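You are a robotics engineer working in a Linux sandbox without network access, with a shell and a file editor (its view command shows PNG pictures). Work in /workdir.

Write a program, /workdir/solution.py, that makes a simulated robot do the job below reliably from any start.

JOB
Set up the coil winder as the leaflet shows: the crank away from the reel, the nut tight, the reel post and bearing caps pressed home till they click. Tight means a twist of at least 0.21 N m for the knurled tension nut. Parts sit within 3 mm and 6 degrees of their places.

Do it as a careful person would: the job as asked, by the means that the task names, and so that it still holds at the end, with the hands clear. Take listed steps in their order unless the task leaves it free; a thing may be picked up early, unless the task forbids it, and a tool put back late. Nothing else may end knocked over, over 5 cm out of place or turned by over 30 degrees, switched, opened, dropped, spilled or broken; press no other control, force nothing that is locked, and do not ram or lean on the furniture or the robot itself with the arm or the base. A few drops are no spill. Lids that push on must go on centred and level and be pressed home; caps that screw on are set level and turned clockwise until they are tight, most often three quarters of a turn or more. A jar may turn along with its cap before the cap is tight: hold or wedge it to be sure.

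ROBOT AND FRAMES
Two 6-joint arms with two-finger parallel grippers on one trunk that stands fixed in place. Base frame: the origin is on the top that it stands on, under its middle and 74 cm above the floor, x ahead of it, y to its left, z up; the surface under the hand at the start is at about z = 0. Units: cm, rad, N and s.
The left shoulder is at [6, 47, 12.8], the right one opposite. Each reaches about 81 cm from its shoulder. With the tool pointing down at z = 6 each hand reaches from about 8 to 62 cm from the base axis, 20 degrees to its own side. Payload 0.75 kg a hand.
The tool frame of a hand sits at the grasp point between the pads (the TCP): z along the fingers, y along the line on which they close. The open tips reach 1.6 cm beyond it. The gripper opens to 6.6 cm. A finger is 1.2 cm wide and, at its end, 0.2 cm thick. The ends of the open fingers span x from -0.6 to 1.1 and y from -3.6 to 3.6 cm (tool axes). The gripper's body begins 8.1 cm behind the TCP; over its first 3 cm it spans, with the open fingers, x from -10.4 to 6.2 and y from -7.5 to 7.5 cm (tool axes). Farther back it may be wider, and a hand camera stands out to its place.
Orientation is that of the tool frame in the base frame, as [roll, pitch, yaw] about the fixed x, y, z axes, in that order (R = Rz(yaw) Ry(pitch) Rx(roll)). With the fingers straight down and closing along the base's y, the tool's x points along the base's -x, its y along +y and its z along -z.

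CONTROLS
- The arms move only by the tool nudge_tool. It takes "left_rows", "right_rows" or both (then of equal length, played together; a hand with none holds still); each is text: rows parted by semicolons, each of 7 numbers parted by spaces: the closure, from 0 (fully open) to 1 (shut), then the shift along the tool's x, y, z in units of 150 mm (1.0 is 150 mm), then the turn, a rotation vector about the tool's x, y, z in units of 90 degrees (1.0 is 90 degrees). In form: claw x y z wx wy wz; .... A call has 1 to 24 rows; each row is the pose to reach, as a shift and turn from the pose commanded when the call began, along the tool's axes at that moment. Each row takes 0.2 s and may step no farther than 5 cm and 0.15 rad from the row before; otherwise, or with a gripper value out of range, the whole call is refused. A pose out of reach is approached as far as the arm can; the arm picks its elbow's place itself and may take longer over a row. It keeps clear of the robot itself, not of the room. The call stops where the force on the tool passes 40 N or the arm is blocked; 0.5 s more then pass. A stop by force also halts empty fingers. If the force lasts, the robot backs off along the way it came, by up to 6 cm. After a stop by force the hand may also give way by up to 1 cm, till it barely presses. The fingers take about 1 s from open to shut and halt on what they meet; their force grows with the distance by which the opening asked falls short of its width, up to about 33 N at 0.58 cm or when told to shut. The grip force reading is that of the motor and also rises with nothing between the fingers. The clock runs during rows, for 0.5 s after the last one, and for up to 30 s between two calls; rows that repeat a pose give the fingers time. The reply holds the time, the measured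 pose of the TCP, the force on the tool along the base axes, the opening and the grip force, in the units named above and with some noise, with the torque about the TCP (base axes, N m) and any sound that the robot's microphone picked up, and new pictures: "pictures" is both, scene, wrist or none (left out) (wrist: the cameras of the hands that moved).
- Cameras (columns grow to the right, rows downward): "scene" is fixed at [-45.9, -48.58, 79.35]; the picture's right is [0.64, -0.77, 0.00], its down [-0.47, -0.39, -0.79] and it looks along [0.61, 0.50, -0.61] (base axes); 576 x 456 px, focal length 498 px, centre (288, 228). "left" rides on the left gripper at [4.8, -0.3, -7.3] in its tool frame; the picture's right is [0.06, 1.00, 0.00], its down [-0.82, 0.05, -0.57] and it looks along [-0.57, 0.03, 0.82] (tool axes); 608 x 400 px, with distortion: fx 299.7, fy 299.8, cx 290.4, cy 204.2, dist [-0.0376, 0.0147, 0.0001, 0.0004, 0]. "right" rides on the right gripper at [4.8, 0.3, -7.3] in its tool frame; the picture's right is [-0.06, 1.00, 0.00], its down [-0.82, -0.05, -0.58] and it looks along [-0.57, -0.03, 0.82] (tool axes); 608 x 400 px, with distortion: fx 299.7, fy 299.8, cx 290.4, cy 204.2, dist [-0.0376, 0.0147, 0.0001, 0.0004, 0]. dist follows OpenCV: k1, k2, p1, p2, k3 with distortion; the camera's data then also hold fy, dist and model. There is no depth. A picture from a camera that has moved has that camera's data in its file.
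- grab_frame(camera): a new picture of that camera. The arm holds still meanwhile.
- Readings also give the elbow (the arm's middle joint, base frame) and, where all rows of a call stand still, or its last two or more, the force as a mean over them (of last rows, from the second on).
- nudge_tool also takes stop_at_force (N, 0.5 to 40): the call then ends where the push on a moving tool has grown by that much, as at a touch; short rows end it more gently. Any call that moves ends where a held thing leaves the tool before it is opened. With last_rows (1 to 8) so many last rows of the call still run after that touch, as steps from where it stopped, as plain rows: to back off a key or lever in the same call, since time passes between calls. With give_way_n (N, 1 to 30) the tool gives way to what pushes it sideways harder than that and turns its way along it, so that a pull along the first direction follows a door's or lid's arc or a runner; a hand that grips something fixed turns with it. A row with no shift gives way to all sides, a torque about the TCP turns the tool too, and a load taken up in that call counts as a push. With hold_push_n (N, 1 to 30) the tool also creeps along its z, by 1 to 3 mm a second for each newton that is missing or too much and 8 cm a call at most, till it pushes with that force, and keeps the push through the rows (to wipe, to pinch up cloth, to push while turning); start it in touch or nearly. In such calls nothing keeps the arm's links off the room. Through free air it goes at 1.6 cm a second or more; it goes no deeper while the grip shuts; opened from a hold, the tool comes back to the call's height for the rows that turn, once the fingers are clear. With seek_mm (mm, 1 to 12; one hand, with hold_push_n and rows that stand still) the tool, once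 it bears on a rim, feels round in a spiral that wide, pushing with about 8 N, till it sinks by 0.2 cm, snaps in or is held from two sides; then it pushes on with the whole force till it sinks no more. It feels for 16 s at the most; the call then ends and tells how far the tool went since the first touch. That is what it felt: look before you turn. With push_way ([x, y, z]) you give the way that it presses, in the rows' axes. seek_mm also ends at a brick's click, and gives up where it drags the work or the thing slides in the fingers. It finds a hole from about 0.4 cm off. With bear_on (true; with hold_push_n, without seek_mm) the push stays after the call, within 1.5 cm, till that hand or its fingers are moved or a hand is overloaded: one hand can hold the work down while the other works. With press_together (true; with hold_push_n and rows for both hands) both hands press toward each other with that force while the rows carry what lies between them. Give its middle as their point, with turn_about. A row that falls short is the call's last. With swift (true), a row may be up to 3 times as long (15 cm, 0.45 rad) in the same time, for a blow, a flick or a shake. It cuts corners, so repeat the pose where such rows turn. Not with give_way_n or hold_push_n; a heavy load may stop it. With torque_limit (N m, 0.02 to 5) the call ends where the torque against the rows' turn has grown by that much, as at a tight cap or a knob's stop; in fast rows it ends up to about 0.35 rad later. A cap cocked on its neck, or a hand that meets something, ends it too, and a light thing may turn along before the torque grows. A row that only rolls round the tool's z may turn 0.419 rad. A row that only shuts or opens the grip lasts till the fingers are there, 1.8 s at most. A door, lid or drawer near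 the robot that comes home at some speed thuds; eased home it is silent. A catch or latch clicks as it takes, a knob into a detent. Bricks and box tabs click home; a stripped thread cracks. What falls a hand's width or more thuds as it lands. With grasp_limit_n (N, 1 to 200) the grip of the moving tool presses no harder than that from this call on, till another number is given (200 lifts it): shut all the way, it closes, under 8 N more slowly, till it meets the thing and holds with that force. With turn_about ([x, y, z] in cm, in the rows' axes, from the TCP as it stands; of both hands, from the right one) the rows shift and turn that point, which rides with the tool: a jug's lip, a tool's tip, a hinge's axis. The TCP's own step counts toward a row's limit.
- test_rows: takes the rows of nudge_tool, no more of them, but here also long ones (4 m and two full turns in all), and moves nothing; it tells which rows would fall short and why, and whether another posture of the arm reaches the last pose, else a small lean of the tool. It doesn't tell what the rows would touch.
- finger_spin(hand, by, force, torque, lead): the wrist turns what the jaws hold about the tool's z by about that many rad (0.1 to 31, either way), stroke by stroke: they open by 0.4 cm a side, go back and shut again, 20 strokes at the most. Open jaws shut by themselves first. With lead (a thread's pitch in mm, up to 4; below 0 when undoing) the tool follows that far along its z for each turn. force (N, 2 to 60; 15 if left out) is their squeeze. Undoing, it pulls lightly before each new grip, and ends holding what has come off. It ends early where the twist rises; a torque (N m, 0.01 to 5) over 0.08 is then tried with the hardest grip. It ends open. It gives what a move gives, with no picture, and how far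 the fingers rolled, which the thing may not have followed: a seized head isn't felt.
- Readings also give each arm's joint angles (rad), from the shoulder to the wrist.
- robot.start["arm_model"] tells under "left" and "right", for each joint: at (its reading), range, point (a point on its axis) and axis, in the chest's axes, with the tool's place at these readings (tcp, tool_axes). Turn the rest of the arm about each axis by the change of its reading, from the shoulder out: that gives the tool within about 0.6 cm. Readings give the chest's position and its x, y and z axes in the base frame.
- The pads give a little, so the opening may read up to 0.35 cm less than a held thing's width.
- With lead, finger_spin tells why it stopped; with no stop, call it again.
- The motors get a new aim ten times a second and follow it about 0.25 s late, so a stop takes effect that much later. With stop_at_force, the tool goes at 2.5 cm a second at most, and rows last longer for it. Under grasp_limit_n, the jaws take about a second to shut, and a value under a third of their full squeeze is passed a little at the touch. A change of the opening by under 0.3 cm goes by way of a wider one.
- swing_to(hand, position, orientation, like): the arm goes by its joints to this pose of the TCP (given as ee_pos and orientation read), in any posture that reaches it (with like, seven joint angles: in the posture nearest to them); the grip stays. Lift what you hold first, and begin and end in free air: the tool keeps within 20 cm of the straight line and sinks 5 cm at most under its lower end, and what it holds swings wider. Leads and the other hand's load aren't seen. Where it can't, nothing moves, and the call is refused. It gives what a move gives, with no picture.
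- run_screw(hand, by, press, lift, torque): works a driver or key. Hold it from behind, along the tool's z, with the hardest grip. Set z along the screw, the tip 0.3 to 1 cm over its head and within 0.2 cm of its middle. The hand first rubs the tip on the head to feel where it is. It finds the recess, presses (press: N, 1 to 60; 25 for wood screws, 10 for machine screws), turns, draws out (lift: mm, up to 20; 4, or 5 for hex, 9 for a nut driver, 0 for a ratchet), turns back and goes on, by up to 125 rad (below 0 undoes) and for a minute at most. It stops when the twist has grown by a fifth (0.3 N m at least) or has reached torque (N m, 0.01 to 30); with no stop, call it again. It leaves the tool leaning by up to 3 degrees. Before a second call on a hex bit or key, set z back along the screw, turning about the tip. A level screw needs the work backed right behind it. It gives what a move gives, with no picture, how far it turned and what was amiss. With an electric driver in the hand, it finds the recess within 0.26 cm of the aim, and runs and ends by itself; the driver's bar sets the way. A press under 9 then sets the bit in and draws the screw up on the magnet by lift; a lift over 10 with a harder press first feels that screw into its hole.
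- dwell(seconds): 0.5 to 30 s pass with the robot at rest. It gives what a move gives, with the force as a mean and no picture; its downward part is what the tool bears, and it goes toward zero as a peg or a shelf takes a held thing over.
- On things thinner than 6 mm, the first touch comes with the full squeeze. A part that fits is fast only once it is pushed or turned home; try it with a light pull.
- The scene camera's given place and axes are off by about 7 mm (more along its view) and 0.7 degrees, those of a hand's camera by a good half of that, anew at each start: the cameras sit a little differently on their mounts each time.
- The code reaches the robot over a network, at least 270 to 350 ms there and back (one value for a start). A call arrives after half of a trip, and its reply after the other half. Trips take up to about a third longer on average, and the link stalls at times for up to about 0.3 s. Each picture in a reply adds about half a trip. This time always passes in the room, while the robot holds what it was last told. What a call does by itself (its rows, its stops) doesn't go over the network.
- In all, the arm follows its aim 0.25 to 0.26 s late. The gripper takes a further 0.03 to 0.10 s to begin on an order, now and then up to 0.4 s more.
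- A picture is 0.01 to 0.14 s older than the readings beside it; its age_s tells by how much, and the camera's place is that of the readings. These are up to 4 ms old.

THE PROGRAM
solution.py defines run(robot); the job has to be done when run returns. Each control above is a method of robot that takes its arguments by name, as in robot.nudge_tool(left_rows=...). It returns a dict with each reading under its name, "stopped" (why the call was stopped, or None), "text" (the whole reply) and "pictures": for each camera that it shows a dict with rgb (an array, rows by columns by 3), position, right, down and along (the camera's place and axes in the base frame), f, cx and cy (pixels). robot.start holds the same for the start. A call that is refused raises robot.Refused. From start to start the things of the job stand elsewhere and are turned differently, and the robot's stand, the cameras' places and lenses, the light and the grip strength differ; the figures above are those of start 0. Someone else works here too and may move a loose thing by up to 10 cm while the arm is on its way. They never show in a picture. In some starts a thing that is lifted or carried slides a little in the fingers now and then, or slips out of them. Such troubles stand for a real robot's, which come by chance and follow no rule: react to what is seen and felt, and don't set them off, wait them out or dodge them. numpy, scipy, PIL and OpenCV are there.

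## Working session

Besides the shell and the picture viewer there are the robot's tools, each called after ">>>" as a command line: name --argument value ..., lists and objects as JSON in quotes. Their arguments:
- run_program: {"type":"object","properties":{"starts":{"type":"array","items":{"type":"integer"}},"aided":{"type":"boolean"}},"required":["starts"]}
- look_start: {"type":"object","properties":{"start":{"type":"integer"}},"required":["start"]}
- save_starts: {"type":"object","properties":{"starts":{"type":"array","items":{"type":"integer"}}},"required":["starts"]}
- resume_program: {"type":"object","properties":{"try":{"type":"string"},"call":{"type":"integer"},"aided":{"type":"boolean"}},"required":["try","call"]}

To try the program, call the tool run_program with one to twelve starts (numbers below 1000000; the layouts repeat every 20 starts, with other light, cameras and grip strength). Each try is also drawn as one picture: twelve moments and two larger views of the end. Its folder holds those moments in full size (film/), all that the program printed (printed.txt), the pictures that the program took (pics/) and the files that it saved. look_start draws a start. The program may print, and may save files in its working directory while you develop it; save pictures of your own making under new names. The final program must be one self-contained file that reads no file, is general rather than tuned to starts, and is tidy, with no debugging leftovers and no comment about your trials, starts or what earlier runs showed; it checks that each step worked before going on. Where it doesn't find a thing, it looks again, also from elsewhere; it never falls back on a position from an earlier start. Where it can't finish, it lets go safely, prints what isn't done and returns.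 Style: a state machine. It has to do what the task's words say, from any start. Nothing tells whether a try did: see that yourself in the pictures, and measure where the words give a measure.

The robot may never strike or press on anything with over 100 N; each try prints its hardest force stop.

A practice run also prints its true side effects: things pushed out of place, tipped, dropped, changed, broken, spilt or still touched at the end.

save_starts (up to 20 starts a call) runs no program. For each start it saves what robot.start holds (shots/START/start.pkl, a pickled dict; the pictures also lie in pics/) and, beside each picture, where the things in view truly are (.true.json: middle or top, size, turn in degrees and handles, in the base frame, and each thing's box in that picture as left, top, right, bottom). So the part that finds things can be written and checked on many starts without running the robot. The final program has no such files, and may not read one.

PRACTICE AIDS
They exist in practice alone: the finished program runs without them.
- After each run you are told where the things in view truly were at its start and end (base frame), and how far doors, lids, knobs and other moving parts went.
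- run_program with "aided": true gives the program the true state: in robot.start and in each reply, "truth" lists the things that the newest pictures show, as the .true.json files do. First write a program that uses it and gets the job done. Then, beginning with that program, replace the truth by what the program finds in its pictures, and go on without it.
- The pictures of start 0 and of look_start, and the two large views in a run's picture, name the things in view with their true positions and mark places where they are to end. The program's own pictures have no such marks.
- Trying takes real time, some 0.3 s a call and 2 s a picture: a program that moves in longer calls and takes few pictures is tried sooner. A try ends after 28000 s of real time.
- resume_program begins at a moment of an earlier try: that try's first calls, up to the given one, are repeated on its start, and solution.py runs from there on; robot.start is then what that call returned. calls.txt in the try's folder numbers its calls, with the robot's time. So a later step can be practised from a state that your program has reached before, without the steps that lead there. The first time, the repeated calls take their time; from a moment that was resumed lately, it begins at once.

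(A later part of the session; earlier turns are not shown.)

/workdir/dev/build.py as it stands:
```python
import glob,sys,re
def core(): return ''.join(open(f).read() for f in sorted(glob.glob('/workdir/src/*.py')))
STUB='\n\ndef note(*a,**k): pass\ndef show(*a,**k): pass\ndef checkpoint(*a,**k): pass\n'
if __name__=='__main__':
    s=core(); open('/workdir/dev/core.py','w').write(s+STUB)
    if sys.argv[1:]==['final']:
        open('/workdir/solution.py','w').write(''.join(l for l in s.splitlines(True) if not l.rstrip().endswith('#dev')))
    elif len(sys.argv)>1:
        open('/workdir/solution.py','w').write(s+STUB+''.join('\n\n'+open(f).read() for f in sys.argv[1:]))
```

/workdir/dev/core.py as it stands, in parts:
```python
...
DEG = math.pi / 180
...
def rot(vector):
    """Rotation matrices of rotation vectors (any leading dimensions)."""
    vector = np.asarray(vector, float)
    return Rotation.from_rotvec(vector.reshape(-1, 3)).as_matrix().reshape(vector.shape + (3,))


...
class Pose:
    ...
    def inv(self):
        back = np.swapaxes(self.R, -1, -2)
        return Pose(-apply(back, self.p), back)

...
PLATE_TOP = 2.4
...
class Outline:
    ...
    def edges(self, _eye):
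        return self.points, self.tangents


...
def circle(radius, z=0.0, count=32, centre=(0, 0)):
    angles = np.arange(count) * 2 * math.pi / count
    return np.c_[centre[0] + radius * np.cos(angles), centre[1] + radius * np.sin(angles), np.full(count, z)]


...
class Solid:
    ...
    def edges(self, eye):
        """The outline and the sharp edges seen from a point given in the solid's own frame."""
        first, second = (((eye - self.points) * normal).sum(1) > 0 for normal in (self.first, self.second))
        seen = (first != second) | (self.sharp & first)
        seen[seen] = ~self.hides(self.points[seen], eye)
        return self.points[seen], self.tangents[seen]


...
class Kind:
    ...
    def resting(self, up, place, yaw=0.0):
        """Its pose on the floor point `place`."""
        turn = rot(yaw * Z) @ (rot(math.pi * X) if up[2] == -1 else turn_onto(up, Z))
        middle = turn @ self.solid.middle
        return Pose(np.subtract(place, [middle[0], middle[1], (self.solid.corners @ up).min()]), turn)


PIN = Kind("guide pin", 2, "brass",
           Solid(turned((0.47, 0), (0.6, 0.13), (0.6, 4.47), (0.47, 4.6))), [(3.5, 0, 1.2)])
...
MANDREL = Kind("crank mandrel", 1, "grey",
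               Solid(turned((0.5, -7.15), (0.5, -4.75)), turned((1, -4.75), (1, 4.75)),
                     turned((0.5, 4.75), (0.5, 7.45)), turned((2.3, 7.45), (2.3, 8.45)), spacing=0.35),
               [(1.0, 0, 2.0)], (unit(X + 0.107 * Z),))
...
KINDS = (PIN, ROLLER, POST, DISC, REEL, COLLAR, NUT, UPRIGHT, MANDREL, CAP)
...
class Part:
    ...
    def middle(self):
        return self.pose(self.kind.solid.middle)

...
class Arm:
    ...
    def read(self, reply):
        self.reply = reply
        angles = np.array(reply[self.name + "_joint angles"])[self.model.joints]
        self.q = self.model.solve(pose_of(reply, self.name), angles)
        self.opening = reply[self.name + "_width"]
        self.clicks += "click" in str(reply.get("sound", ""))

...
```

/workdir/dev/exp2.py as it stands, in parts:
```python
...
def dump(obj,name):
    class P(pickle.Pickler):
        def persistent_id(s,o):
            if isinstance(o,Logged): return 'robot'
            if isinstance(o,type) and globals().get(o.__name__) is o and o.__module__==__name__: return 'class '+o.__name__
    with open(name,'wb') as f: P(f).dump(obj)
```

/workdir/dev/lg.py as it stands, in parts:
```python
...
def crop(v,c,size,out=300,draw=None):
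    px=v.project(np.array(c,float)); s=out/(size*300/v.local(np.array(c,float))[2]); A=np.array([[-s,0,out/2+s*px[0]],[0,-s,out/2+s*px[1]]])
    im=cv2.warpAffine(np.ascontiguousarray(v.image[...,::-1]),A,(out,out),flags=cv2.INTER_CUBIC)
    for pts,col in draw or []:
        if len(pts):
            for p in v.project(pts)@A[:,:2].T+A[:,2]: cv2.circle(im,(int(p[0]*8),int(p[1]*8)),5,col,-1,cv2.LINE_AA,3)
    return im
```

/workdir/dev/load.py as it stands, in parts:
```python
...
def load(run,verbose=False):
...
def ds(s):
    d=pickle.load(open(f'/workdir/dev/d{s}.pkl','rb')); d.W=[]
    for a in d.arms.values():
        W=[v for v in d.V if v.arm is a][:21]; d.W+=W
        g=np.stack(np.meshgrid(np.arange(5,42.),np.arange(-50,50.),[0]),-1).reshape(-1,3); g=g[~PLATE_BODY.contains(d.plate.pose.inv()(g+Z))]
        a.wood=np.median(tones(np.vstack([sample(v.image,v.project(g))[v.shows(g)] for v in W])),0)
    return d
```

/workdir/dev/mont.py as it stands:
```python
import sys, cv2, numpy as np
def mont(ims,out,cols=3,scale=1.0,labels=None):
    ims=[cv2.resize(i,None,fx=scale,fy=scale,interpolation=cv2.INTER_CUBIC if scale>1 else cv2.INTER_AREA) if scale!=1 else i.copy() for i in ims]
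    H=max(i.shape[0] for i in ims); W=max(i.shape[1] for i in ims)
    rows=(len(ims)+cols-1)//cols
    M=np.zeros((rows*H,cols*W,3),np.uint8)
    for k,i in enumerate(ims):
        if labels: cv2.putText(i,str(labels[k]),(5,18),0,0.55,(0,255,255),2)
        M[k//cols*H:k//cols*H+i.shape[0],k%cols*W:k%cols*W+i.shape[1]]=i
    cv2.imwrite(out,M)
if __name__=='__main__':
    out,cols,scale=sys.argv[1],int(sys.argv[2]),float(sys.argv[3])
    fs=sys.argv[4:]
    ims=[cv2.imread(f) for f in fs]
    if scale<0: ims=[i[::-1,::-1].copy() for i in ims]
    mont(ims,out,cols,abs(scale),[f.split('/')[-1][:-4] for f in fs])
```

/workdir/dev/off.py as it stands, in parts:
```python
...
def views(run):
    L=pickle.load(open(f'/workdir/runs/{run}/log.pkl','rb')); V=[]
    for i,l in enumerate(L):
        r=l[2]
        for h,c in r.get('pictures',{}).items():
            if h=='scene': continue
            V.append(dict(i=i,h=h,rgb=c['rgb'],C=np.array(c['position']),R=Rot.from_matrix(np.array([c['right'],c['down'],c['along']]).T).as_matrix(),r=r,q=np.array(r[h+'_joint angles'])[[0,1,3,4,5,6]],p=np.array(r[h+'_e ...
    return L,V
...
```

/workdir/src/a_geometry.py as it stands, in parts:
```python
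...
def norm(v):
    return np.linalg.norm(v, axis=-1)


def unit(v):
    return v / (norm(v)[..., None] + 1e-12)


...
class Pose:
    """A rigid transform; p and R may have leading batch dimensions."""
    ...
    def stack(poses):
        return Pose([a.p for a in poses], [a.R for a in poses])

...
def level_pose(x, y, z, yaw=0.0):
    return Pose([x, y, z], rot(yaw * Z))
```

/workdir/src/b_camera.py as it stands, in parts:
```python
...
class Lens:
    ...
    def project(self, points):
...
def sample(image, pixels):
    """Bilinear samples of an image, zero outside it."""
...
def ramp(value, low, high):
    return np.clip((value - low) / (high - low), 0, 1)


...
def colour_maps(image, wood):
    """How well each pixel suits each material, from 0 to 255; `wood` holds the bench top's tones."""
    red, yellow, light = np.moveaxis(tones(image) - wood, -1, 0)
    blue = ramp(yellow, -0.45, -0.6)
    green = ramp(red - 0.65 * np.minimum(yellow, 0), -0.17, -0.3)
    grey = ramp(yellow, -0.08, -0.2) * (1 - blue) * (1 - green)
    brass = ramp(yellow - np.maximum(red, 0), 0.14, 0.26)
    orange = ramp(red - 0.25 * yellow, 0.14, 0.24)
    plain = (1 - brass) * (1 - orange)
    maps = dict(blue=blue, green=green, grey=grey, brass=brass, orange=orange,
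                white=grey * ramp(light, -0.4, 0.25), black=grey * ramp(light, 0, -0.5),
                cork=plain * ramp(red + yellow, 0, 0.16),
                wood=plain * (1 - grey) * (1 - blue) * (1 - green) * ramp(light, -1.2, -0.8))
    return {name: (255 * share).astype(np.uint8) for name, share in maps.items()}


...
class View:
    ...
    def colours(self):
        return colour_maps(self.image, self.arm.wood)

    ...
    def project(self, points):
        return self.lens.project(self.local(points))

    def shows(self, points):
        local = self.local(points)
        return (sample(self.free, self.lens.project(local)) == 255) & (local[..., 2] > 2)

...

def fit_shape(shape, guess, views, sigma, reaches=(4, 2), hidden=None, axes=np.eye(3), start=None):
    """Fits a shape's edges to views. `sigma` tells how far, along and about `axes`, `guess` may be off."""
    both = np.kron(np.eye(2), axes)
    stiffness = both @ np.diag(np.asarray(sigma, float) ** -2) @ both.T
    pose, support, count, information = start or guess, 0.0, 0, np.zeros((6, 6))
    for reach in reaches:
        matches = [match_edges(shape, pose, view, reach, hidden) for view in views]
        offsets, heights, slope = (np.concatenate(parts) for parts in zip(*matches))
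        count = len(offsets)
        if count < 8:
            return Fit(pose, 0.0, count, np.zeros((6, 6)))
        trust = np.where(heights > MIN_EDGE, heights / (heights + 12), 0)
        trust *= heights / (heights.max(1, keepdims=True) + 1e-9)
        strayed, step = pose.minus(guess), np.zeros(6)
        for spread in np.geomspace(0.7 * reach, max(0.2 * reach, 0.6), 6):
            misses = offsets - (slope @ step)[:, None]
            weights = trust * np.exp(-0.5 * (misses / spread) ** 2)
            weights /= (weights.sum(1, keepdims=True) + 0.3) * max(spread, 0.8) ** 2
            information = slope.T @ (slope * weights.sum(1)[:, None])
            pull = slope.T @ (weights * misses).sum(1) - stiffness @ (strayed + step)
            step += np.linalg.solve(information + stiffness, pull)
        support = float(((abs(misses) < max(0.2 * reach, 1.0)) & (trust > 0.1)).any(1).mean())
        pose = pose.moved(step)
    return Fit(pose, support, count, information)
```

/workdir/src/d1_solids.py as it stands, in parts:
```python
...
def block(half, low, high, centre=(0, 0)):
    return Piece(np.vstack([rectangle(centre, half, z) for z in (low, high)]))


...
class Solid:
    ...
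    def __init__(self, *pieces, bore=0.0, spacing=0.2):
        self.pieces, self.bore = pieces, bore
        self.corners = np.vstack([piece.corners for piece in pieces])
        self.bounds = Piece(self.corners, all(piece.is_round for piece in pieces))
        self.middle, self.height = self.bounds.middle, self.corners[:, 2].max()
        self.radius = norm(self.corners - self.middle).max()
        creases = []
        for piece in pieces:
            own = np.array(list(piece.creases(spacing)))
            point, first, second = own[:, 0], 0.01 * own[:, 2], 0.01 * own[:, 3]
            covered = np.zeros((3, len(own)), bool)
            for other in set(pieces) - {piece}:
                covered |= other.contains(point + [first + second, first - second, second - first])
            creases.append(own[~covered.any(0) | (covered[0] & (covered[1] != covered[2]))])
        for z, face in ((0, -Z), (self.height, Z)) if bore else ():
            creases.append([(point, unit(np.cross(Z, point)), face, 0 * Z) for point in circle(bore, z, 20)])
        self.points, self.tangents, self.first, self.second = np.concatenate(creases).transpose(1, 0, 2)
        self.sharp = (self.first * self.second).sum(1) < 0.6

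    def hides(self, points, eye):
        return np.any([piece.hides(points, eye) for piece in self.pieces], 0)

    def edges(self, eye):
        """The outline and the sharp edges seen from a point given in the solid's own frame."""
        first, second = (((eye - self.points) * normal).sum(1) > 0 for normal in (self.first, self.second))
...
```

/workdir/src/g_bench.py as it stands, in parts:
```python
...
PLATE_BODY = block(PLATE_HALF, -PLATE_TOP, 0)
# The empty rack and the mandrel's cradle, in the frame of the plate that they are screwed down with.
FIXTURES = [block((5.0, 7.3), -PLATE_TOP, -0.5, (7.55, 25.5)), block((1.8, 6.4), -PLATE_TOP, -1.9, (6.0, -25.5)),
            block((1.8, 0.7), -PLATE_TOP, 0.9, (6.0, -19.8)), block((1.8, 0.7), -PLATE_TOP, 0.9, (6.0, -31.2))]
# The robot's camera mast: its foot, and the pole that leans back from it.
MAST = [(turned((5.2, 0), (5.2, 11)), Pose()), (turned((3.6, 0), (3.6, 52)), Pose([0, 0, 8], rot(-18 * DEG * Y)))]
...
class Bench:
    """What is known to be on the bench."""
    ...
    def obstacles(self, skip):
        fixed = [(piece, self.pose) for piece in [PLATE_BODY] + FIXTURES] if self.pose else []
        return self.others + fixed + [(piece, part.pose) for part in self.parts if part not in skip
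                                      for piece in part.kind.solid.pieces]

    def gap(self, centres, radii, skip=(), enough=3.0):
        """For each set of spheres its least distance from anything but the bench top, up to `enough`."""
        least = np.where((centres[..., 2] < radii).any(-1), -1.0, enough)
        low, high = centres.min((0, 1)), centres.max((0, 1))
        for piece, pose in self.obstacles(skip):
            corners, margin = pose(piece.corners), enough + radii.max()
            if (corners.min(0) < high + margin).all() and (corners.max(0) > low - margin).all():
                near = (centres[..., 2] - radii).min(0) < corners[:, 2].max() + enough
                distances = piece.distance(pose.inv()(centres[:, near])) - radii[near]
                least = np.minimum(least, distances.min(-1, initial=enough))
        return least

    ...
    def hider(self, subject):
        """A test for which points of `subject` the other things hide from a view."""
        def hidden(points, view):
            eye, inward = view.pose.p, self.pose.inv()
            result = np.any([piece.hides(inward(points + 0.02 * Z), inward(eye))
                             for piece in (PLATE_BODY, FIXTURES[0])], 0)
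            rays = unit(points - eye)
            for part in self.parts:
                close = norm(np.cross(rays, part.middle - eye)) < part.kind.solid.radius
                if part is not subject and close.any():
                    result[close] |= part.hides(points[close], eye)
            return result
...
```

View /workdir/v/a.jpg

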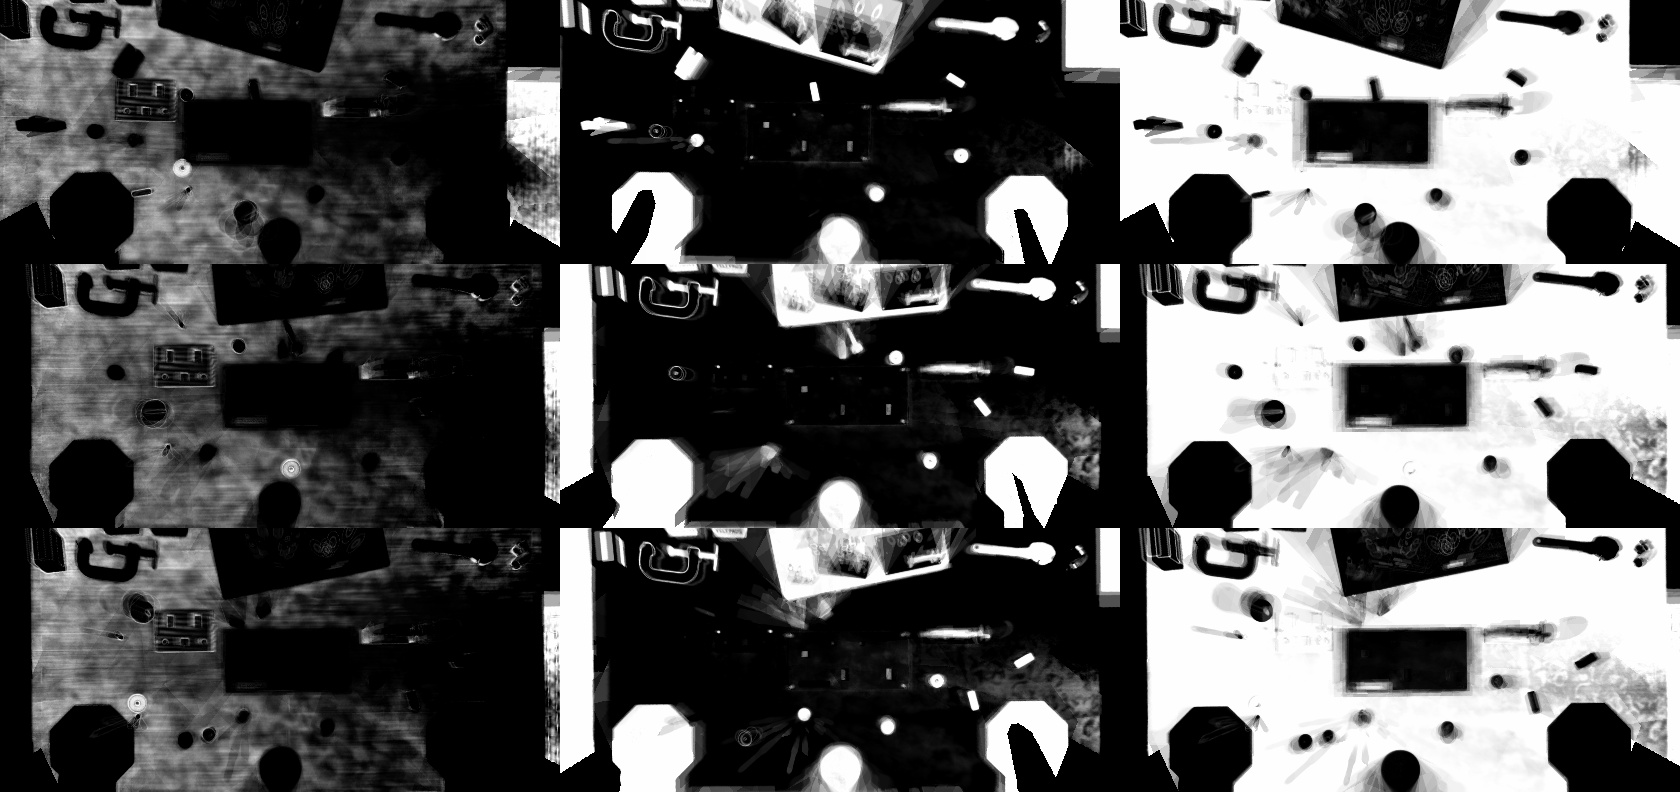

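```bash
cd /workdir; python3 - <<'E'
p='src/b_camera.py'; s=open(p).read()
s=s.replace("ramp(red + yellow, 0, 0.16)","ramp(red + yellow, -0.06, 0.2)")
open(p,'w').write(s)
p='src/d1_solids.py'; s=open(p).read()
s=s.replace('''        self.sharp = (self.first * self.second).sum(1) < 0.6
''','''        self.sharp = (self.first * self.second).sum(1) < 0.6
        spread = self.middle + self.bounds.half * np.random.default_rng(0).uniform(-1, 1, (4000, 3))
        self.inner = spread[self.distance(spread) < -0.15][:60]

    def distance(self, points):
        return np.min([piece.distance(points) for piece in self.pieces], 0)
''')
open(p,'w').write(s)
p='src/g_bench.py'; s=open(p).read()
s=s.replace('''    def gap(self, centres''','''    def floor(self, points):
        """The points on the bench top, the plate or the rack that lie under these."""
        local, height = self.pose.inv()(points), 0
        for piece in (PLATE_BODY, RACK):
            over = (abs(local - piece.middle) < piece.half)[..., :2].all(-1)
            height = np.where(over, 2 * piece.half[2], height)
        return points * [1, 1, 0] + height[..., None] * Z

    def gap(self, centres''')
s=s.replace('''FIXTURES = [block((5.0, 7.3), -PLATE_TOP, -0.5, (7.55, 25.5)), block((1.8, 6.4), -PLATE_TOP, -1.9, (6.0, -25.5)),
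            block((1.8, 0.7), -PLATE_TOP, 0.9, (6.0, -19.8)), block((1.8, 0.7), -PLATE_TOP, 0.9, (6.0, -31.2))]
''','''RACK = block((5.0, 7.3), -PLATE_TOP, -0.55, (7.55, 25.5))
CRADLE = [block((1.8, 6.4), -PLATE_TOP, -1.9, (6.0, -25.5))]
CRADLE += [block((1.8, 0.7), -PLATE_TOP, 0.9, (6.0, y)) for y in (-19.8, -31.2)]
IN_CRADLE = Pose([6.0, -25.5, 0.6], rot(90 * DEG * X))
''').replace("[PLATE_BODY] + FIXTURES]","[PLATE_BODY, RACK] + CRADLE]").replace("FIXTURES[0]","RACK")
open(p,'w').write(s)
E
cat > src/i_find.py <<'E'


# -------------------------------------------------------------------------------- finding the parts

CELL = 0.25
BENCH_AREA = ((-6, -62), (58, 62))
ON_FLOOR = np.array([1, 1, 0.05, 0.004, 0.004, 0.3])


def floor_grid(area, cell=CELL):
    (x0, y0), (x1, y1) = area
    return np.stack(np.broadcast_arrays(np.arange(x0, x1, cell)[:, None], np.arange(y0, y1, cell), 0.0), -1)


def votes(views, colour, points, unseen=0.0):
    """The share of the views, near ones counting more, in which each point has a colour."""
    total, weight = 0.02 * unseen, 0.02
    for view in views:
        local = view.local(points)
        pixels = view.lens.project(local)
        nearness = (sample(view.free, pixels) == 255) * (local[..., 2] > 2) * 900 / (local ** 2).sum(-1)
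        total, weight = total + nearness * sample(view.colours[colour], pixels) / 255, weight + nearness
    return total / weight


def footprint(kind, up):
    """The height of a resting part's topmost broad slice, and a template of that slice and its surround."""
    reach = math.ceil(kind.solid.radius + 1.5)
    grid = floor_grid(((-reach, -reach), (reach + CELL, reach + CELL)))
    heights = np.arange(0.1, 2 * kind.solid.radius, 0.2)
    distance = kind.solid.distance(kind.resting(up, (0, 0, 0)).inv()(grid + heights[:, None, None, None] * Z))
    areas = (distance < 0).sum((1, 2))
    level = np.flatnonzero(areas > 0.7 * areas.max())[-1]
    inside, around = distance[level] < 0, abs(distance.min(0) - 0.8) < 0.5
    return heights[level], (inside / inside.sum() - 0.8 * around / around.sum()).astype(np.float32)


def guesses(views, kind, up, floor, vacant):
    """Poses in which a part may rest, from where the views agree on its colour and footprint."""
    height, template = footprint(kind, up)
    agreed = votes(views, kind.colour, floor + height * Z).astype(np.float32)
    yaws = np.arange(0, 1 if kind.turns > 2 and up is Z else 180, 10)
    flips = (0,) if kind.solid.bore or kind is PIN or abs(up[2]) == 1 else (0, 180)
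    for flip in flips:
        scores = np.array([cv2.filter2D(agreed, -1, ndimage.rotate(template, yaw + flip, reshape=False, order=1))
                           for yaw in yaws])
        best = scores.max(0) * vacant
        peaks = np.argwhere((best == ndimage.maximum_filter(best, 9)) & (best > 0.17))
        for i, j in sorted(peaks, key=lambda peak: -best[tuple(peak)])[:kind.count + 5]:
            yield kind.resting(up, floor[i, j], (yaws[scores[:, i, j].argmax()] + flip) * DEG)


def views_of(bench, part, views, most=6):
    """The nearest views that show a good share of a part."""
    points, hidden = part.pose(part.kind.solid.inner), bench.hider(part)
    near = sorted(views, key=lambda view: norm(view.pose.p - part.middle))
    shown = (view for view in near if view.shows(points).mean() > 0.5 and hidden(points, view).mean() < 0.5)
    return list(itertools.islice(shown, most))


def likeness(kind, fit, views):
    """From 0 to 1, how well both the edges and the colour of a fitted part agree with the views."""
    share = votes(views, kind.colour, fit.pose(kind.solid.inner)).mean()
    return fit.support * float(ramp(share, 0.05, 0.4))


def candidates(bench, views, kind, area):
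    """Parts of one kind that the views may show within an area, each with its likeness."""
    floor = bench.floor(floor_grid(area))
    vacant = (bench.gap((floor + 0.4 * Z).reshape(-1, 1, 3), np.zeros(1)) > 0).reshape(floor.shape[:2])
    poses = [pose for up in kind.ups for pose in guesses(views, kind, up, floor, vacant)]
    for pose in poses + [bench.pose @ IN_CRADLE] * (kind is MANDREL):
        near = views_of(bench, Part(kind, pose), views)
        if len(near) > 1:
            fit = fit_shape(kind.solid, pose, near, ON_FLOOR, (6, 3, 2), bench.hider(None))
            yield likeness(kind, fit, near), Part(kind, fit.pose)
E
python3 dev/build.py; cat > dev/tfind.py <<'E'
from load import *
for s in [int(a) for a in sys.argv[1:]]:
    d=ds(s); b=Bench(list(d.arms.values())); b.pose=d.plate.pose; t0=time.time(); out=[]
    for k in KINDS:
        C=sorted(candidates(b,d.W,k,BENCH_AREA),key=lambda c:-c[0]); T=[t for t in d.T if t['name']==k.name]; o=k.name[-7:]+':'
        seen=[]
        for sc,p in C:
            t=min(d.T,key=lambda t:norm(p.middle-t['centre'])); e=norm(p.middle-t['centre']); ok=t['name']==k.name and e<1.6 and (k is MANDREL or abs(p.pose.tilt/DEG-t['tilt'])<5)
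            if ok and id(t) not in seen: seen.append(id(t)); o+=f' {sc:.2f}'
            elif ok and sc>.3 and 'dup' not in o: o+=f' dup{sc:.2f}'
            elif not ok and '[' not in o: o+=f" [{sc:.2f} {t['name'][-6:] if e<6 else p.middle.round()} t{p.pose.tilt/DEG:.0f}]"
        out.append(o+(' MISSING' if len(seen)<k.count else ''))
    print(s,round(time.time()-t0),' | '.join(out))
E
(./py dev/tfind.py 20 22 25 8 > /tmp/o1 &  ./py dev/tfind.py 30 33 37 39; wait; cat /tmp/o1)
```

```text
30 16 ide pin: 0.93 0.91 [0.75 d pack t90] |  roller: 0.81 0.78 [0.50 [ 45. -25.   2.] t90] | el post: 0.69 [0.49 roller t0] | ke disc: 0.85 [0.48 [57. 44.  0.] t0] | re reel: 0.79 [0.37 [ 32. -36.   2.] t0] |  collar: 0.82 [0.58  clamp t90] | ion nut: 0.76 [0.59 d pack t0] | upright: 0.78 0.69 dup0.62 [0.56 pright t180] | mandrel: 0.66 [0.46 [57. 62.  2.] t84] | ing cap: 0.86 0.84 [0.64 ng cap t90]
33 15 ide pin: [0.80 d pack t90] 0.74 0.67 |  roller: 0.82 0.74 [0.55 d pack t90] | el post: 0.81 [0.53 d pack t99] | ke disc: 0.94 [0.46 d pack t0] | re reel: 0.83 [0.36 [ 34. -31.   2.] t0] |  collar: 0.93 [0.53 [57. 52.  1.] t0] | ion nut: 0.80 [0.56 d pack t90] | upright: 0.85 dup0.57 [0.53 [ 54. -46.   1.] t90] MISSING | mandrel: 0.66 [0.49 panner t84] | ing cap: 0.88 0.87 [0.68 ng cap t90]
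37 15 ide pin: 0.96 0.93 [0.82 d pack t90] |  roller: 0.88 0.78 [0.52 d pack t90] | el post: [0.51 [ 49. -22.   1.] t99] MISSING | ke disc: 0.88 [0.46 [57. 34.  0.] t0] | re reel: 0.84 [0.38 [ 33. -35.   2.] t0] |  collar: 0.90 [0.55 [52. 49.  2.] t90] | ion nut: 0.82 [0.59 d pack t90] | upright: 0.89 [0.60 pright t180] MISSING | mandrel: 0.75 [0.55 [ 54. -38.   2.] t84] | ing cap: 0.91 0.87 [0.64 ng cap t90]
39 15 ide pin: 0.94 0.84 [0.78 d pack t90] |  roller: 0.82 0.82 [0.49 d pack t0] | el post: 0.78 [0.63 d pack t99] | ke disc: 0.86 [0.49 [58. 54.  0.] t0] | re reel: 0.81 [0.48 [58. 40.  2.] t0] |  collar: 0.90 [0.57  clamp t90] | ion nut: 0.66 [0.62 d pack t90] | upright: 0.88 [0.66 pright t179] MISSING | mandrel: 0.62 [0.54 panner t84] | ing cap: 0.80 0.75 [0.61 ng cap t90]
20 16 ide pin: 0.95 0.91 [0.62 d pack t0] |  roller: 0.80 0.68 [0.55 k pack t90] | el post: 0.77 [0.56 d pack t99] | ke disc: 0.93 [0.47  clamp t0] | re reel: 0.73 [0.47 [57. 50.  2.] t0] |  collar: 0.92 [0.54  clamp t0] | ion nut: 0.88 [0.52 d pack t90] | upright: 0.80 [0.58 pright t179] MISSING | mandrel: 0.54 [0.53 [ 43. -20.   2.] t84] | ing cap: 0.82 0.80 [0.61 ng cap t180]
22 16 ide pin: 0.94 0.70 [0.43 de pin t90] |  roller: 0.77 0.74 [0.43 [55. 29.  2.] t90] | el post: 0.73 [0.47 roller t0] | ke disc: 0.90 [0.45  clamp t0] | re reel: 0.76 [0.33 [ 33. -26.   2.] t0] |  collar: 0.82 [0.51 [52. 57.  2.] t90] | ion nut: 0.83 [0.46 de pin t0] | upright: 0.88 0.87 [0.67 pright t180] dup0.55 | mandrel: 0.64 [0.47 panner t84] | ing cap: 0.83 0.77 [0.61 ng cap t90]
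25 15 ide pin: 0.93 0.81 [0.81 d pack t90] |  roller: 0.85 0.80 [0.56 [ 52. -26.   2.] t90] | el post: 0.75 [0.55 roller t0] | ke disc: 0.94 [0.48  clamp t0] | re reel: 0.82 [0.43 andrel t90] |  collar: 0.92 [0.56 [51. 49.  2.] t90] | ion nut: 0.80 [0.61 d pack t90] | upright: 0.89 [0.55 panner t90] MISSING | mandrel: 0.75 [0.55 panner t84] | ing cap: 0.90 0.78 [0.68 ng cap t180]
8 15 ide pin: 0.91 0.90 [0.88 d pack t90] |  roller: 0.80 0.76 [0.47 [ 45. -22.   1.] t90] | el post: 0.75 [0.52 roller t0] | ke disc: 0.86 [0.44  clamp t0] | re reel: 0.72 [0.36 e reel t90] |  collar: 0.87 [0.58  clamp t90] | ion nut: 0.75 [0.59 d pack t90] | upright: 0.78 [0.60 pright t180] 0.39 | mandrel: 0.68 [0.48 panner t84] | ing cap: 0.90 0.76 [0.63 ng cap t90]
```

```bash
cd /workdir; python3 - <<'E'
p='src/i_find.py'; s=open(p).read()
a=s.index('def votes'); b=s.index('def views_of')
s=s[:a]+'''def votes(views, colours, points, unseen=0.0):
    """For each colour the share of the views, near ones counting more, in which each point has it."""
    total, weight = np.float32(0.02 * unseen), np.float32(0.02)
    for view in views:
        local = view.local(points).astype(np.float32)
        pixels = view.lens.project(local).astype(np.float32)
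        nearness = (sample(view.free, pixels) == 255) * (local[..., 2] > 2) * (900 / (local ** 2).sum(-1))
        total = total + nearness / 255 * np.array([sample(view.colours[colour], pixels) for colour in colours])
        weight = weight + nearness
    return total / weight


def template(kind, up):
    """Level slices that are positive in a resting part and negative round it."""
    reach = math.ceil(kind.solid.radius + 1.5)
    grid = floor_grid(((-reach, -reach), (reach + CELL / 2, reach + CELL / 2))) + LEVELS[:, None, None, None] * Z
    inside = kind.solid.distance(kind.resting(up, (0, 0, 0)).inv()(grid)) < 0.05
    inside = inside[inside.any((1, 2))]
    around = np.array([abs(CELL * ndimage.distance_transform_edt(~level) - 1) < 0.5 for level in inside])
    return (inside / inside.sum() - 0.8 * around / around.sum()).astype(np.float32)


def guesses(kind, up, agreed, floor, vacant):
    """Poses in which a part may rest, from where the views agree on its colour."""
    slices = template(kind, up)
    middle = np.subtract(slices.shape[1:], 1) / 2
    yaws = np.arange(0, 1 if kind.turns > 2 and up is Z else 180, 12)
    for flip in (0,) if kind.solid.bore or kind is PIN or abs(up[2]) == 1 else (0, 180):
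        turns = [cv2.getRotationMatrix2D(middle, float(yaw + flip), 1) for yaw in yaws]
        scores = np.array([sum(cv2.filter2D(level, -1, cv2.warpAffine(shape, turn, shape.shape))
                               for level, shape in zip(agreed, slices)) for turn in turns])
        best = scores.max(0) * vacant
        peaks = np.argwhere((best == ndimage.maximum_filter(best, 7)) & (best > 0.15))
        for i, j in sorted(peaks, key=lambda peak: -best[tuple(peak)])[:kind.count + 6]:
            yield kind.resting(up, floor[i, j], (yaws[scores[:, i, j].argmax()] + flip) * DEG)


'''+s[b:]
s=s.replace("CELL = 0.25\n","CELL = 1 / 3\nLEVELS = 0.8 * np.arange(1, 10)\n")
a=s.index('def likeness')
s=s[:a]+'''def likeness(kind, fit, views):
    """From 0 to 1, how well both the edges and the colour of a fitted part agree with the views."""
    share = votes(views, [kind.colour], fit.pose(kind.solid.inner)).mean()
    return fit.support * float(ramp(share, 0.05, 0.4))


def disc_of(radius):
    return cv2.getStructuringElement(cv2.MORPH_ELLIPSE, (2 * round(radius / CELL) + 1,) * 2)


def covered(views, floor):
    """Where no view shows the bare bench or plate."""
    return (votes(views, ["wood", "green"], floor).sum(0) < 0.25).astype(np.uint8)


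def candidates(bench, views, kinds, area):
    """Parts of some kinds that the views may show within an area, each with its likeness."""
    floor, colours = bench.floor(floor_grid(area)), list({kind.colour for kind in kinds})
    agreed = np.stack([votes(views, colours, floor + height * Z) for height in LEVELS], 1)
    vacant = (bench.gap((floor + 0.4 * Z).reshape(-1, 1, 3), np.zeros(1)) > 0).reshape(floor.shape[:2])
    vacant &= cv2.morphologyEx(covered(views, floor), cv2.MORPH_OPEN, disc_of(4)) == 0
    for kind in kinds:
        poses = [pose for up in kind.ups for pose in guesses(kind, up, agreed[colours.index(kind.colour)], floor, vacant)]
        for pose in poses + [bench.pose @ IN_CRADLE] * (kind is MANDREL):
            near = views_of(bench, Part(kind, pose), views)
            if len(near) > 1:
                fit = fit_shape(kind.solid, pose, near, ON_FLOOR, (6, 3, 2), bench.hider(None))
                yield likeness(kind, fit, near), Part(kind, fit.pose)
'''
open(p,'w').write(s)
p='src/b_camera.py'; s=open(p).read()
s=s.replace('''        support = float(((abs(misses) < max(0.2 * reach, 1.0)) & (trust > 0.1)).any(1).mean())
''','''        support = edge_support(((abs(misses) < max(0.2 * reach, 1.0)) & (trust > 0.1)).any(1), slope)
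''').replace('''def fit_shape(''','''def edge_support(found, slope):
    """The share of edges found, with half the say for the direction in which the fewest were."""
    across = (unit(slope[:, :2]) @ circle(1, count=24)[:12, :2].T) ** 4
    return float(found.mean() + ((found @ across + found.mean()) / (across.sum(0) + 1)).min()) / 2


def fit_shape(''')
open(p,'w').write(s)
p='dev/tfind.py'; s=open(p).read()
s=s.replace("out=[]\n","out=[]; A=list(candidates(b,d.W,KINDS,BENCH_AREA)); pickle.dump([(sc,p.kind.name,p.pose) for sc,p in A],open(f'/tmp/A{s}.pkl','wb'))\n").replace("sorted(candidates(b,d.W,k,BENCH_AREA),","sorted([c for c in A if c[1].kind is k],")
open(p,'w').write(s)
E
python3 dev/build.py; (./py dev/tfind.py 20 22 25 8 > /tmp/o1 &  ./py dev/tfind.py 30 33 37 39; wait; cat /tmp/o1)
```

```text
30 9 ide pin: 0.89 0.88 [0.68 d pack t90] |  roller: 0.79 0.73 [0.48 [ 45. -25.   2.] t90] | el post: 0.66 [0.46 roller t0] | ke disc: 0.82 [0.47 [57. 44.  0.] t0] | re reel: 0.79 [0.31 [ 33. -36.   2.] t0] |  collar: 0.81 [0.55  clamp t90] | ion nut: 0.74 [0.45 d pack t90] | upright: 0.75 0.65 [0.50 pright t180] dup0.45 | mandrel: 0.63 [0.41 panner t84] | ing cap: 0.82 0.81 [0.57 ng cap t90]
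33 12 ide pin: [0.74 d pack t90] 0.68 0.59 |  roller: 0.80 0.74 [0.47 [ 48. -18.   2.] t90] | el post: 0.80 [0.49 roller t0] | ke disc: 0.92 [0.45  clamp t0] | re reel: 0.82 [0.34 [ 34. -31.   2.] t0] |  collar: 0.91 [0.52 [57. 52.  1.] t0] | ion nut: 0.79 [0.46 d pack t0] | upright: 0.78 [0.53 pright t180] MISSING | mandrel: 0.63 [0.49 panner t84] | ing cap: 0.87 0.86 [0.64 ng cap t90]
37 13 ide pin: 0.94 0.90 [0.81 d pack t90] |  roller: 0.88 0.75 [0.50 [ 51. -25.   2.] t90] | el post: 0.65 [0.55 [ 55. -38.   1.] t99] | ke disc: 0.86 [0.41  clamp t0] | re reel: 0.82 [0.32  elbow t90] |  collar: 0.87 [0.54  clamp t90] | ion nut: 0.77 [0.55 d pack t90] | upright: 0.88 0.87 [0.54 pright t180] | mandrel: 0.71 [0.50 panner t84] | ing cap: 0.89 0.88 [0.61 ng cap t180]
39 13 ide pin: 0.93 0.81 [0.72 d pack t90] |  roller: 0.82 0.81 [0.47 d pack t0] | el post: 0.78 [0.48  clamp t99] | ke disc: 0.83 [0.46 d pack t90] | re reel: 0.80 [0.44 [59. 41.  2.] t0] |  collar: 0.90 [0.49 [51. 47.  2.] t90] | ion nut: 0.63 [0.54 d pack t90] | upright: 0.86 [0.57 pright t179] 0.40 | mandrel: 0.59 [0.48 panner t84] | ing cap: 0.78 0.74 [0.59 ng cap t90]
20 9 ide pin: 0.94 0.90 [0.71 d pack t90] |  roller: 0.78 0.66 [0.49 [ 50. -41.   1.] t0] | el post: 0.73 [0.49 d pack t99] | ke disc: 0.90 [0.41 k pack t90] | re reel: 0.73 [0.46 k pack t0] |  collar: 0.91 [0.53  clamp t90] | ion nut: 0.86 [0.48 d pack t90] | upright: 0.77 [0.58 d pack t90] 0.53 | mandrel: 0.52 [0.40 panner t84] | ing cap: 0.79 0.79 [0.57 ng cap t90]
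22 12 ide pin: 0.90 0.65 [0.43 de pin t90] |  roller: 0.77 0.74 [0.44 [55. 29.  2.] t90] | el post: 0.72 [0.45 roller t0] | ke disc: 0.89 [0.43  clamp t0] | re reel: 0.74 [0.34 [ 33. -26.   2.] t0] |  collar: 0.78 [0.57 [53. 59.  1.] t0] | ion nut: 0.79 [0.41 de pin t90] | upright: 0.84 0.81 dup0.54 [0.52 pright t180] | mandrel: 0.60 [0.40 panner t84] | ing cap: 0.82 0.75 [0.58 ng cap t90]
25 12 ide pin: 0.89 [0.74 d pack t90] 0.73 |  roller: 0.84 0.78 [0.54 [ 52. -26.   2.] t90] | el post: 0.74 [0.52 roller t0] | ke disc: 0.90 [0.49 d pack t0] | re reel: 0.79 [0.39 [ 33. -35.   2.] t0] |  collar: 0.91 [0.49 [55. 49.  2.] t90] | ion nut: 0.77 [0.49 d pack t0] | upright: 0.90 0.86 [0.51 pright t180] | mandrel: 0.72 [0.53 panner t84] | ing cap: 0.86 0.76 [0.64 ng cap t180]
8 12 ide pin: 0.92 0.91 [0.78 d pack t90] |  roller: 0.81 0.73 [0.47 [ 52. -52.   1.] t0] | el post: 0.71 [0.50 roller t0] | ke disc: 0.85 [0.47 [58. 44.  0.] t0] | re reel: 0.68 [0.33 [ 33. -36.   2.] t0] |  collar: 0.87 [0.51 [50. 47.  2.] t90] | ion nut: 0.73 [0.58 d pack t90] | upright: 0.78 0.76 [0.53 pright t180] | mandrel: 0.67 [0.55 panner t84] | ing cap: 0.88 0.75 [0.60 ng cap t90]
```

```bash
cd /workdir; cat > dev/vfind.py <<'E'
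from load import *
from lg import crop
K={k.name:k for k in KINDS}; T=[]
for s,name,sel in eval(sys.argv[1]):
    d=ds(s); b=Bench(list(d.arms.values())); b.pose=d.plate.pose; A=[(sc,Part(K[n],p)) for sc,n,p in pickle.load(open(f'/tmp/A{s}.pkl','rb')) if name in n]; A.sort(key=lambda c:-c[0])
    tr=[t for t in d.T if name in t['name']]
    if sel=='false': sc,p=[c for c in A if min(norm(c[1].middle-t['centre']) for t in tr)>3][0]
    else:
        best=[([c for c in A if norm(c[1].middle-t['centre'])<3]+[(0,Part(A[0][1].kind,level_pose(*t['centre'][:2],0,(t['yaw']+90)*DEG)))])[0] for t in tr]; i=np.argmin([c[0] for c in best]); sc,p=best[i]; print(tr[i])
    print(s,sc,p.middle,p.pose.tilt/DEG,p.pose.yaw/DEG)
    V=views_of(b,p,d.W); T+=[crop(v,p.middle,16,290,[(p.pose(p.kind.solid.edges(p.pose.inv()(v.pose.p))[0]),(0,255,0))]) for v in V]+[np.zeros((290,290,3),np.uint8)]*(6-len(V))
mont(T,'v/a.jpg',6)
E
./py dev/vfind.py "[(8,'pin','false'),(33,'pin','t'),(33,'upright','t'),(39,'upright','t'),(20,'upright','t')]"
```

```text
8 0.7818217532931759 [50.843 55.599  0.592] 90.02720949173224 -79.77842223153247
{'name': 'guide pin', 'centre': [43.6, 30.3, 0.6], 'size': [1.2, 1.2, 4.6], 'yaw': -86.0, 'tilt': 90, 'foot_top_z': [-0.1, 1.3]}
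33 0.594466214965039 [44.748 29.958  0.64 ] 89.9478994180198 -4.482612966432011
{'name': 'winder upright', 'centre': [40.9, 14.7, 2.0], 'size': [1.6, 4.0, 7.8], 'yaw': 10.0, 'tilt': 90, 'foot_top_z': [0.0, 4.0]}
33 0 [40.9 14.7  3.9] 0.0 100.0
{'name': 'winder upright', 'centre': [34.3, -5.0, 3.9], 'size': [1.6, 4.0, 7.8], 'yaw': -104.0, 'tilt': 0, 'foot_top_z': [0.0, 7.8]}
39 0.3973158823508809 [34.79  -5.934  3.935] 0.0770367782778132 -2.616052291307984
{'name': 'winder upright', 'centre': [36.3, 4.3, 3.9], 'size': [1.6, 4.0, 7.8], 'yaw': -170.0, 'tilt': 0, 'foot_top_z': [0.0, 7.8]}
20 0.5318026777657884 [36.288  4.6    3.875] 0.082677392069188 102.9648432260506
```

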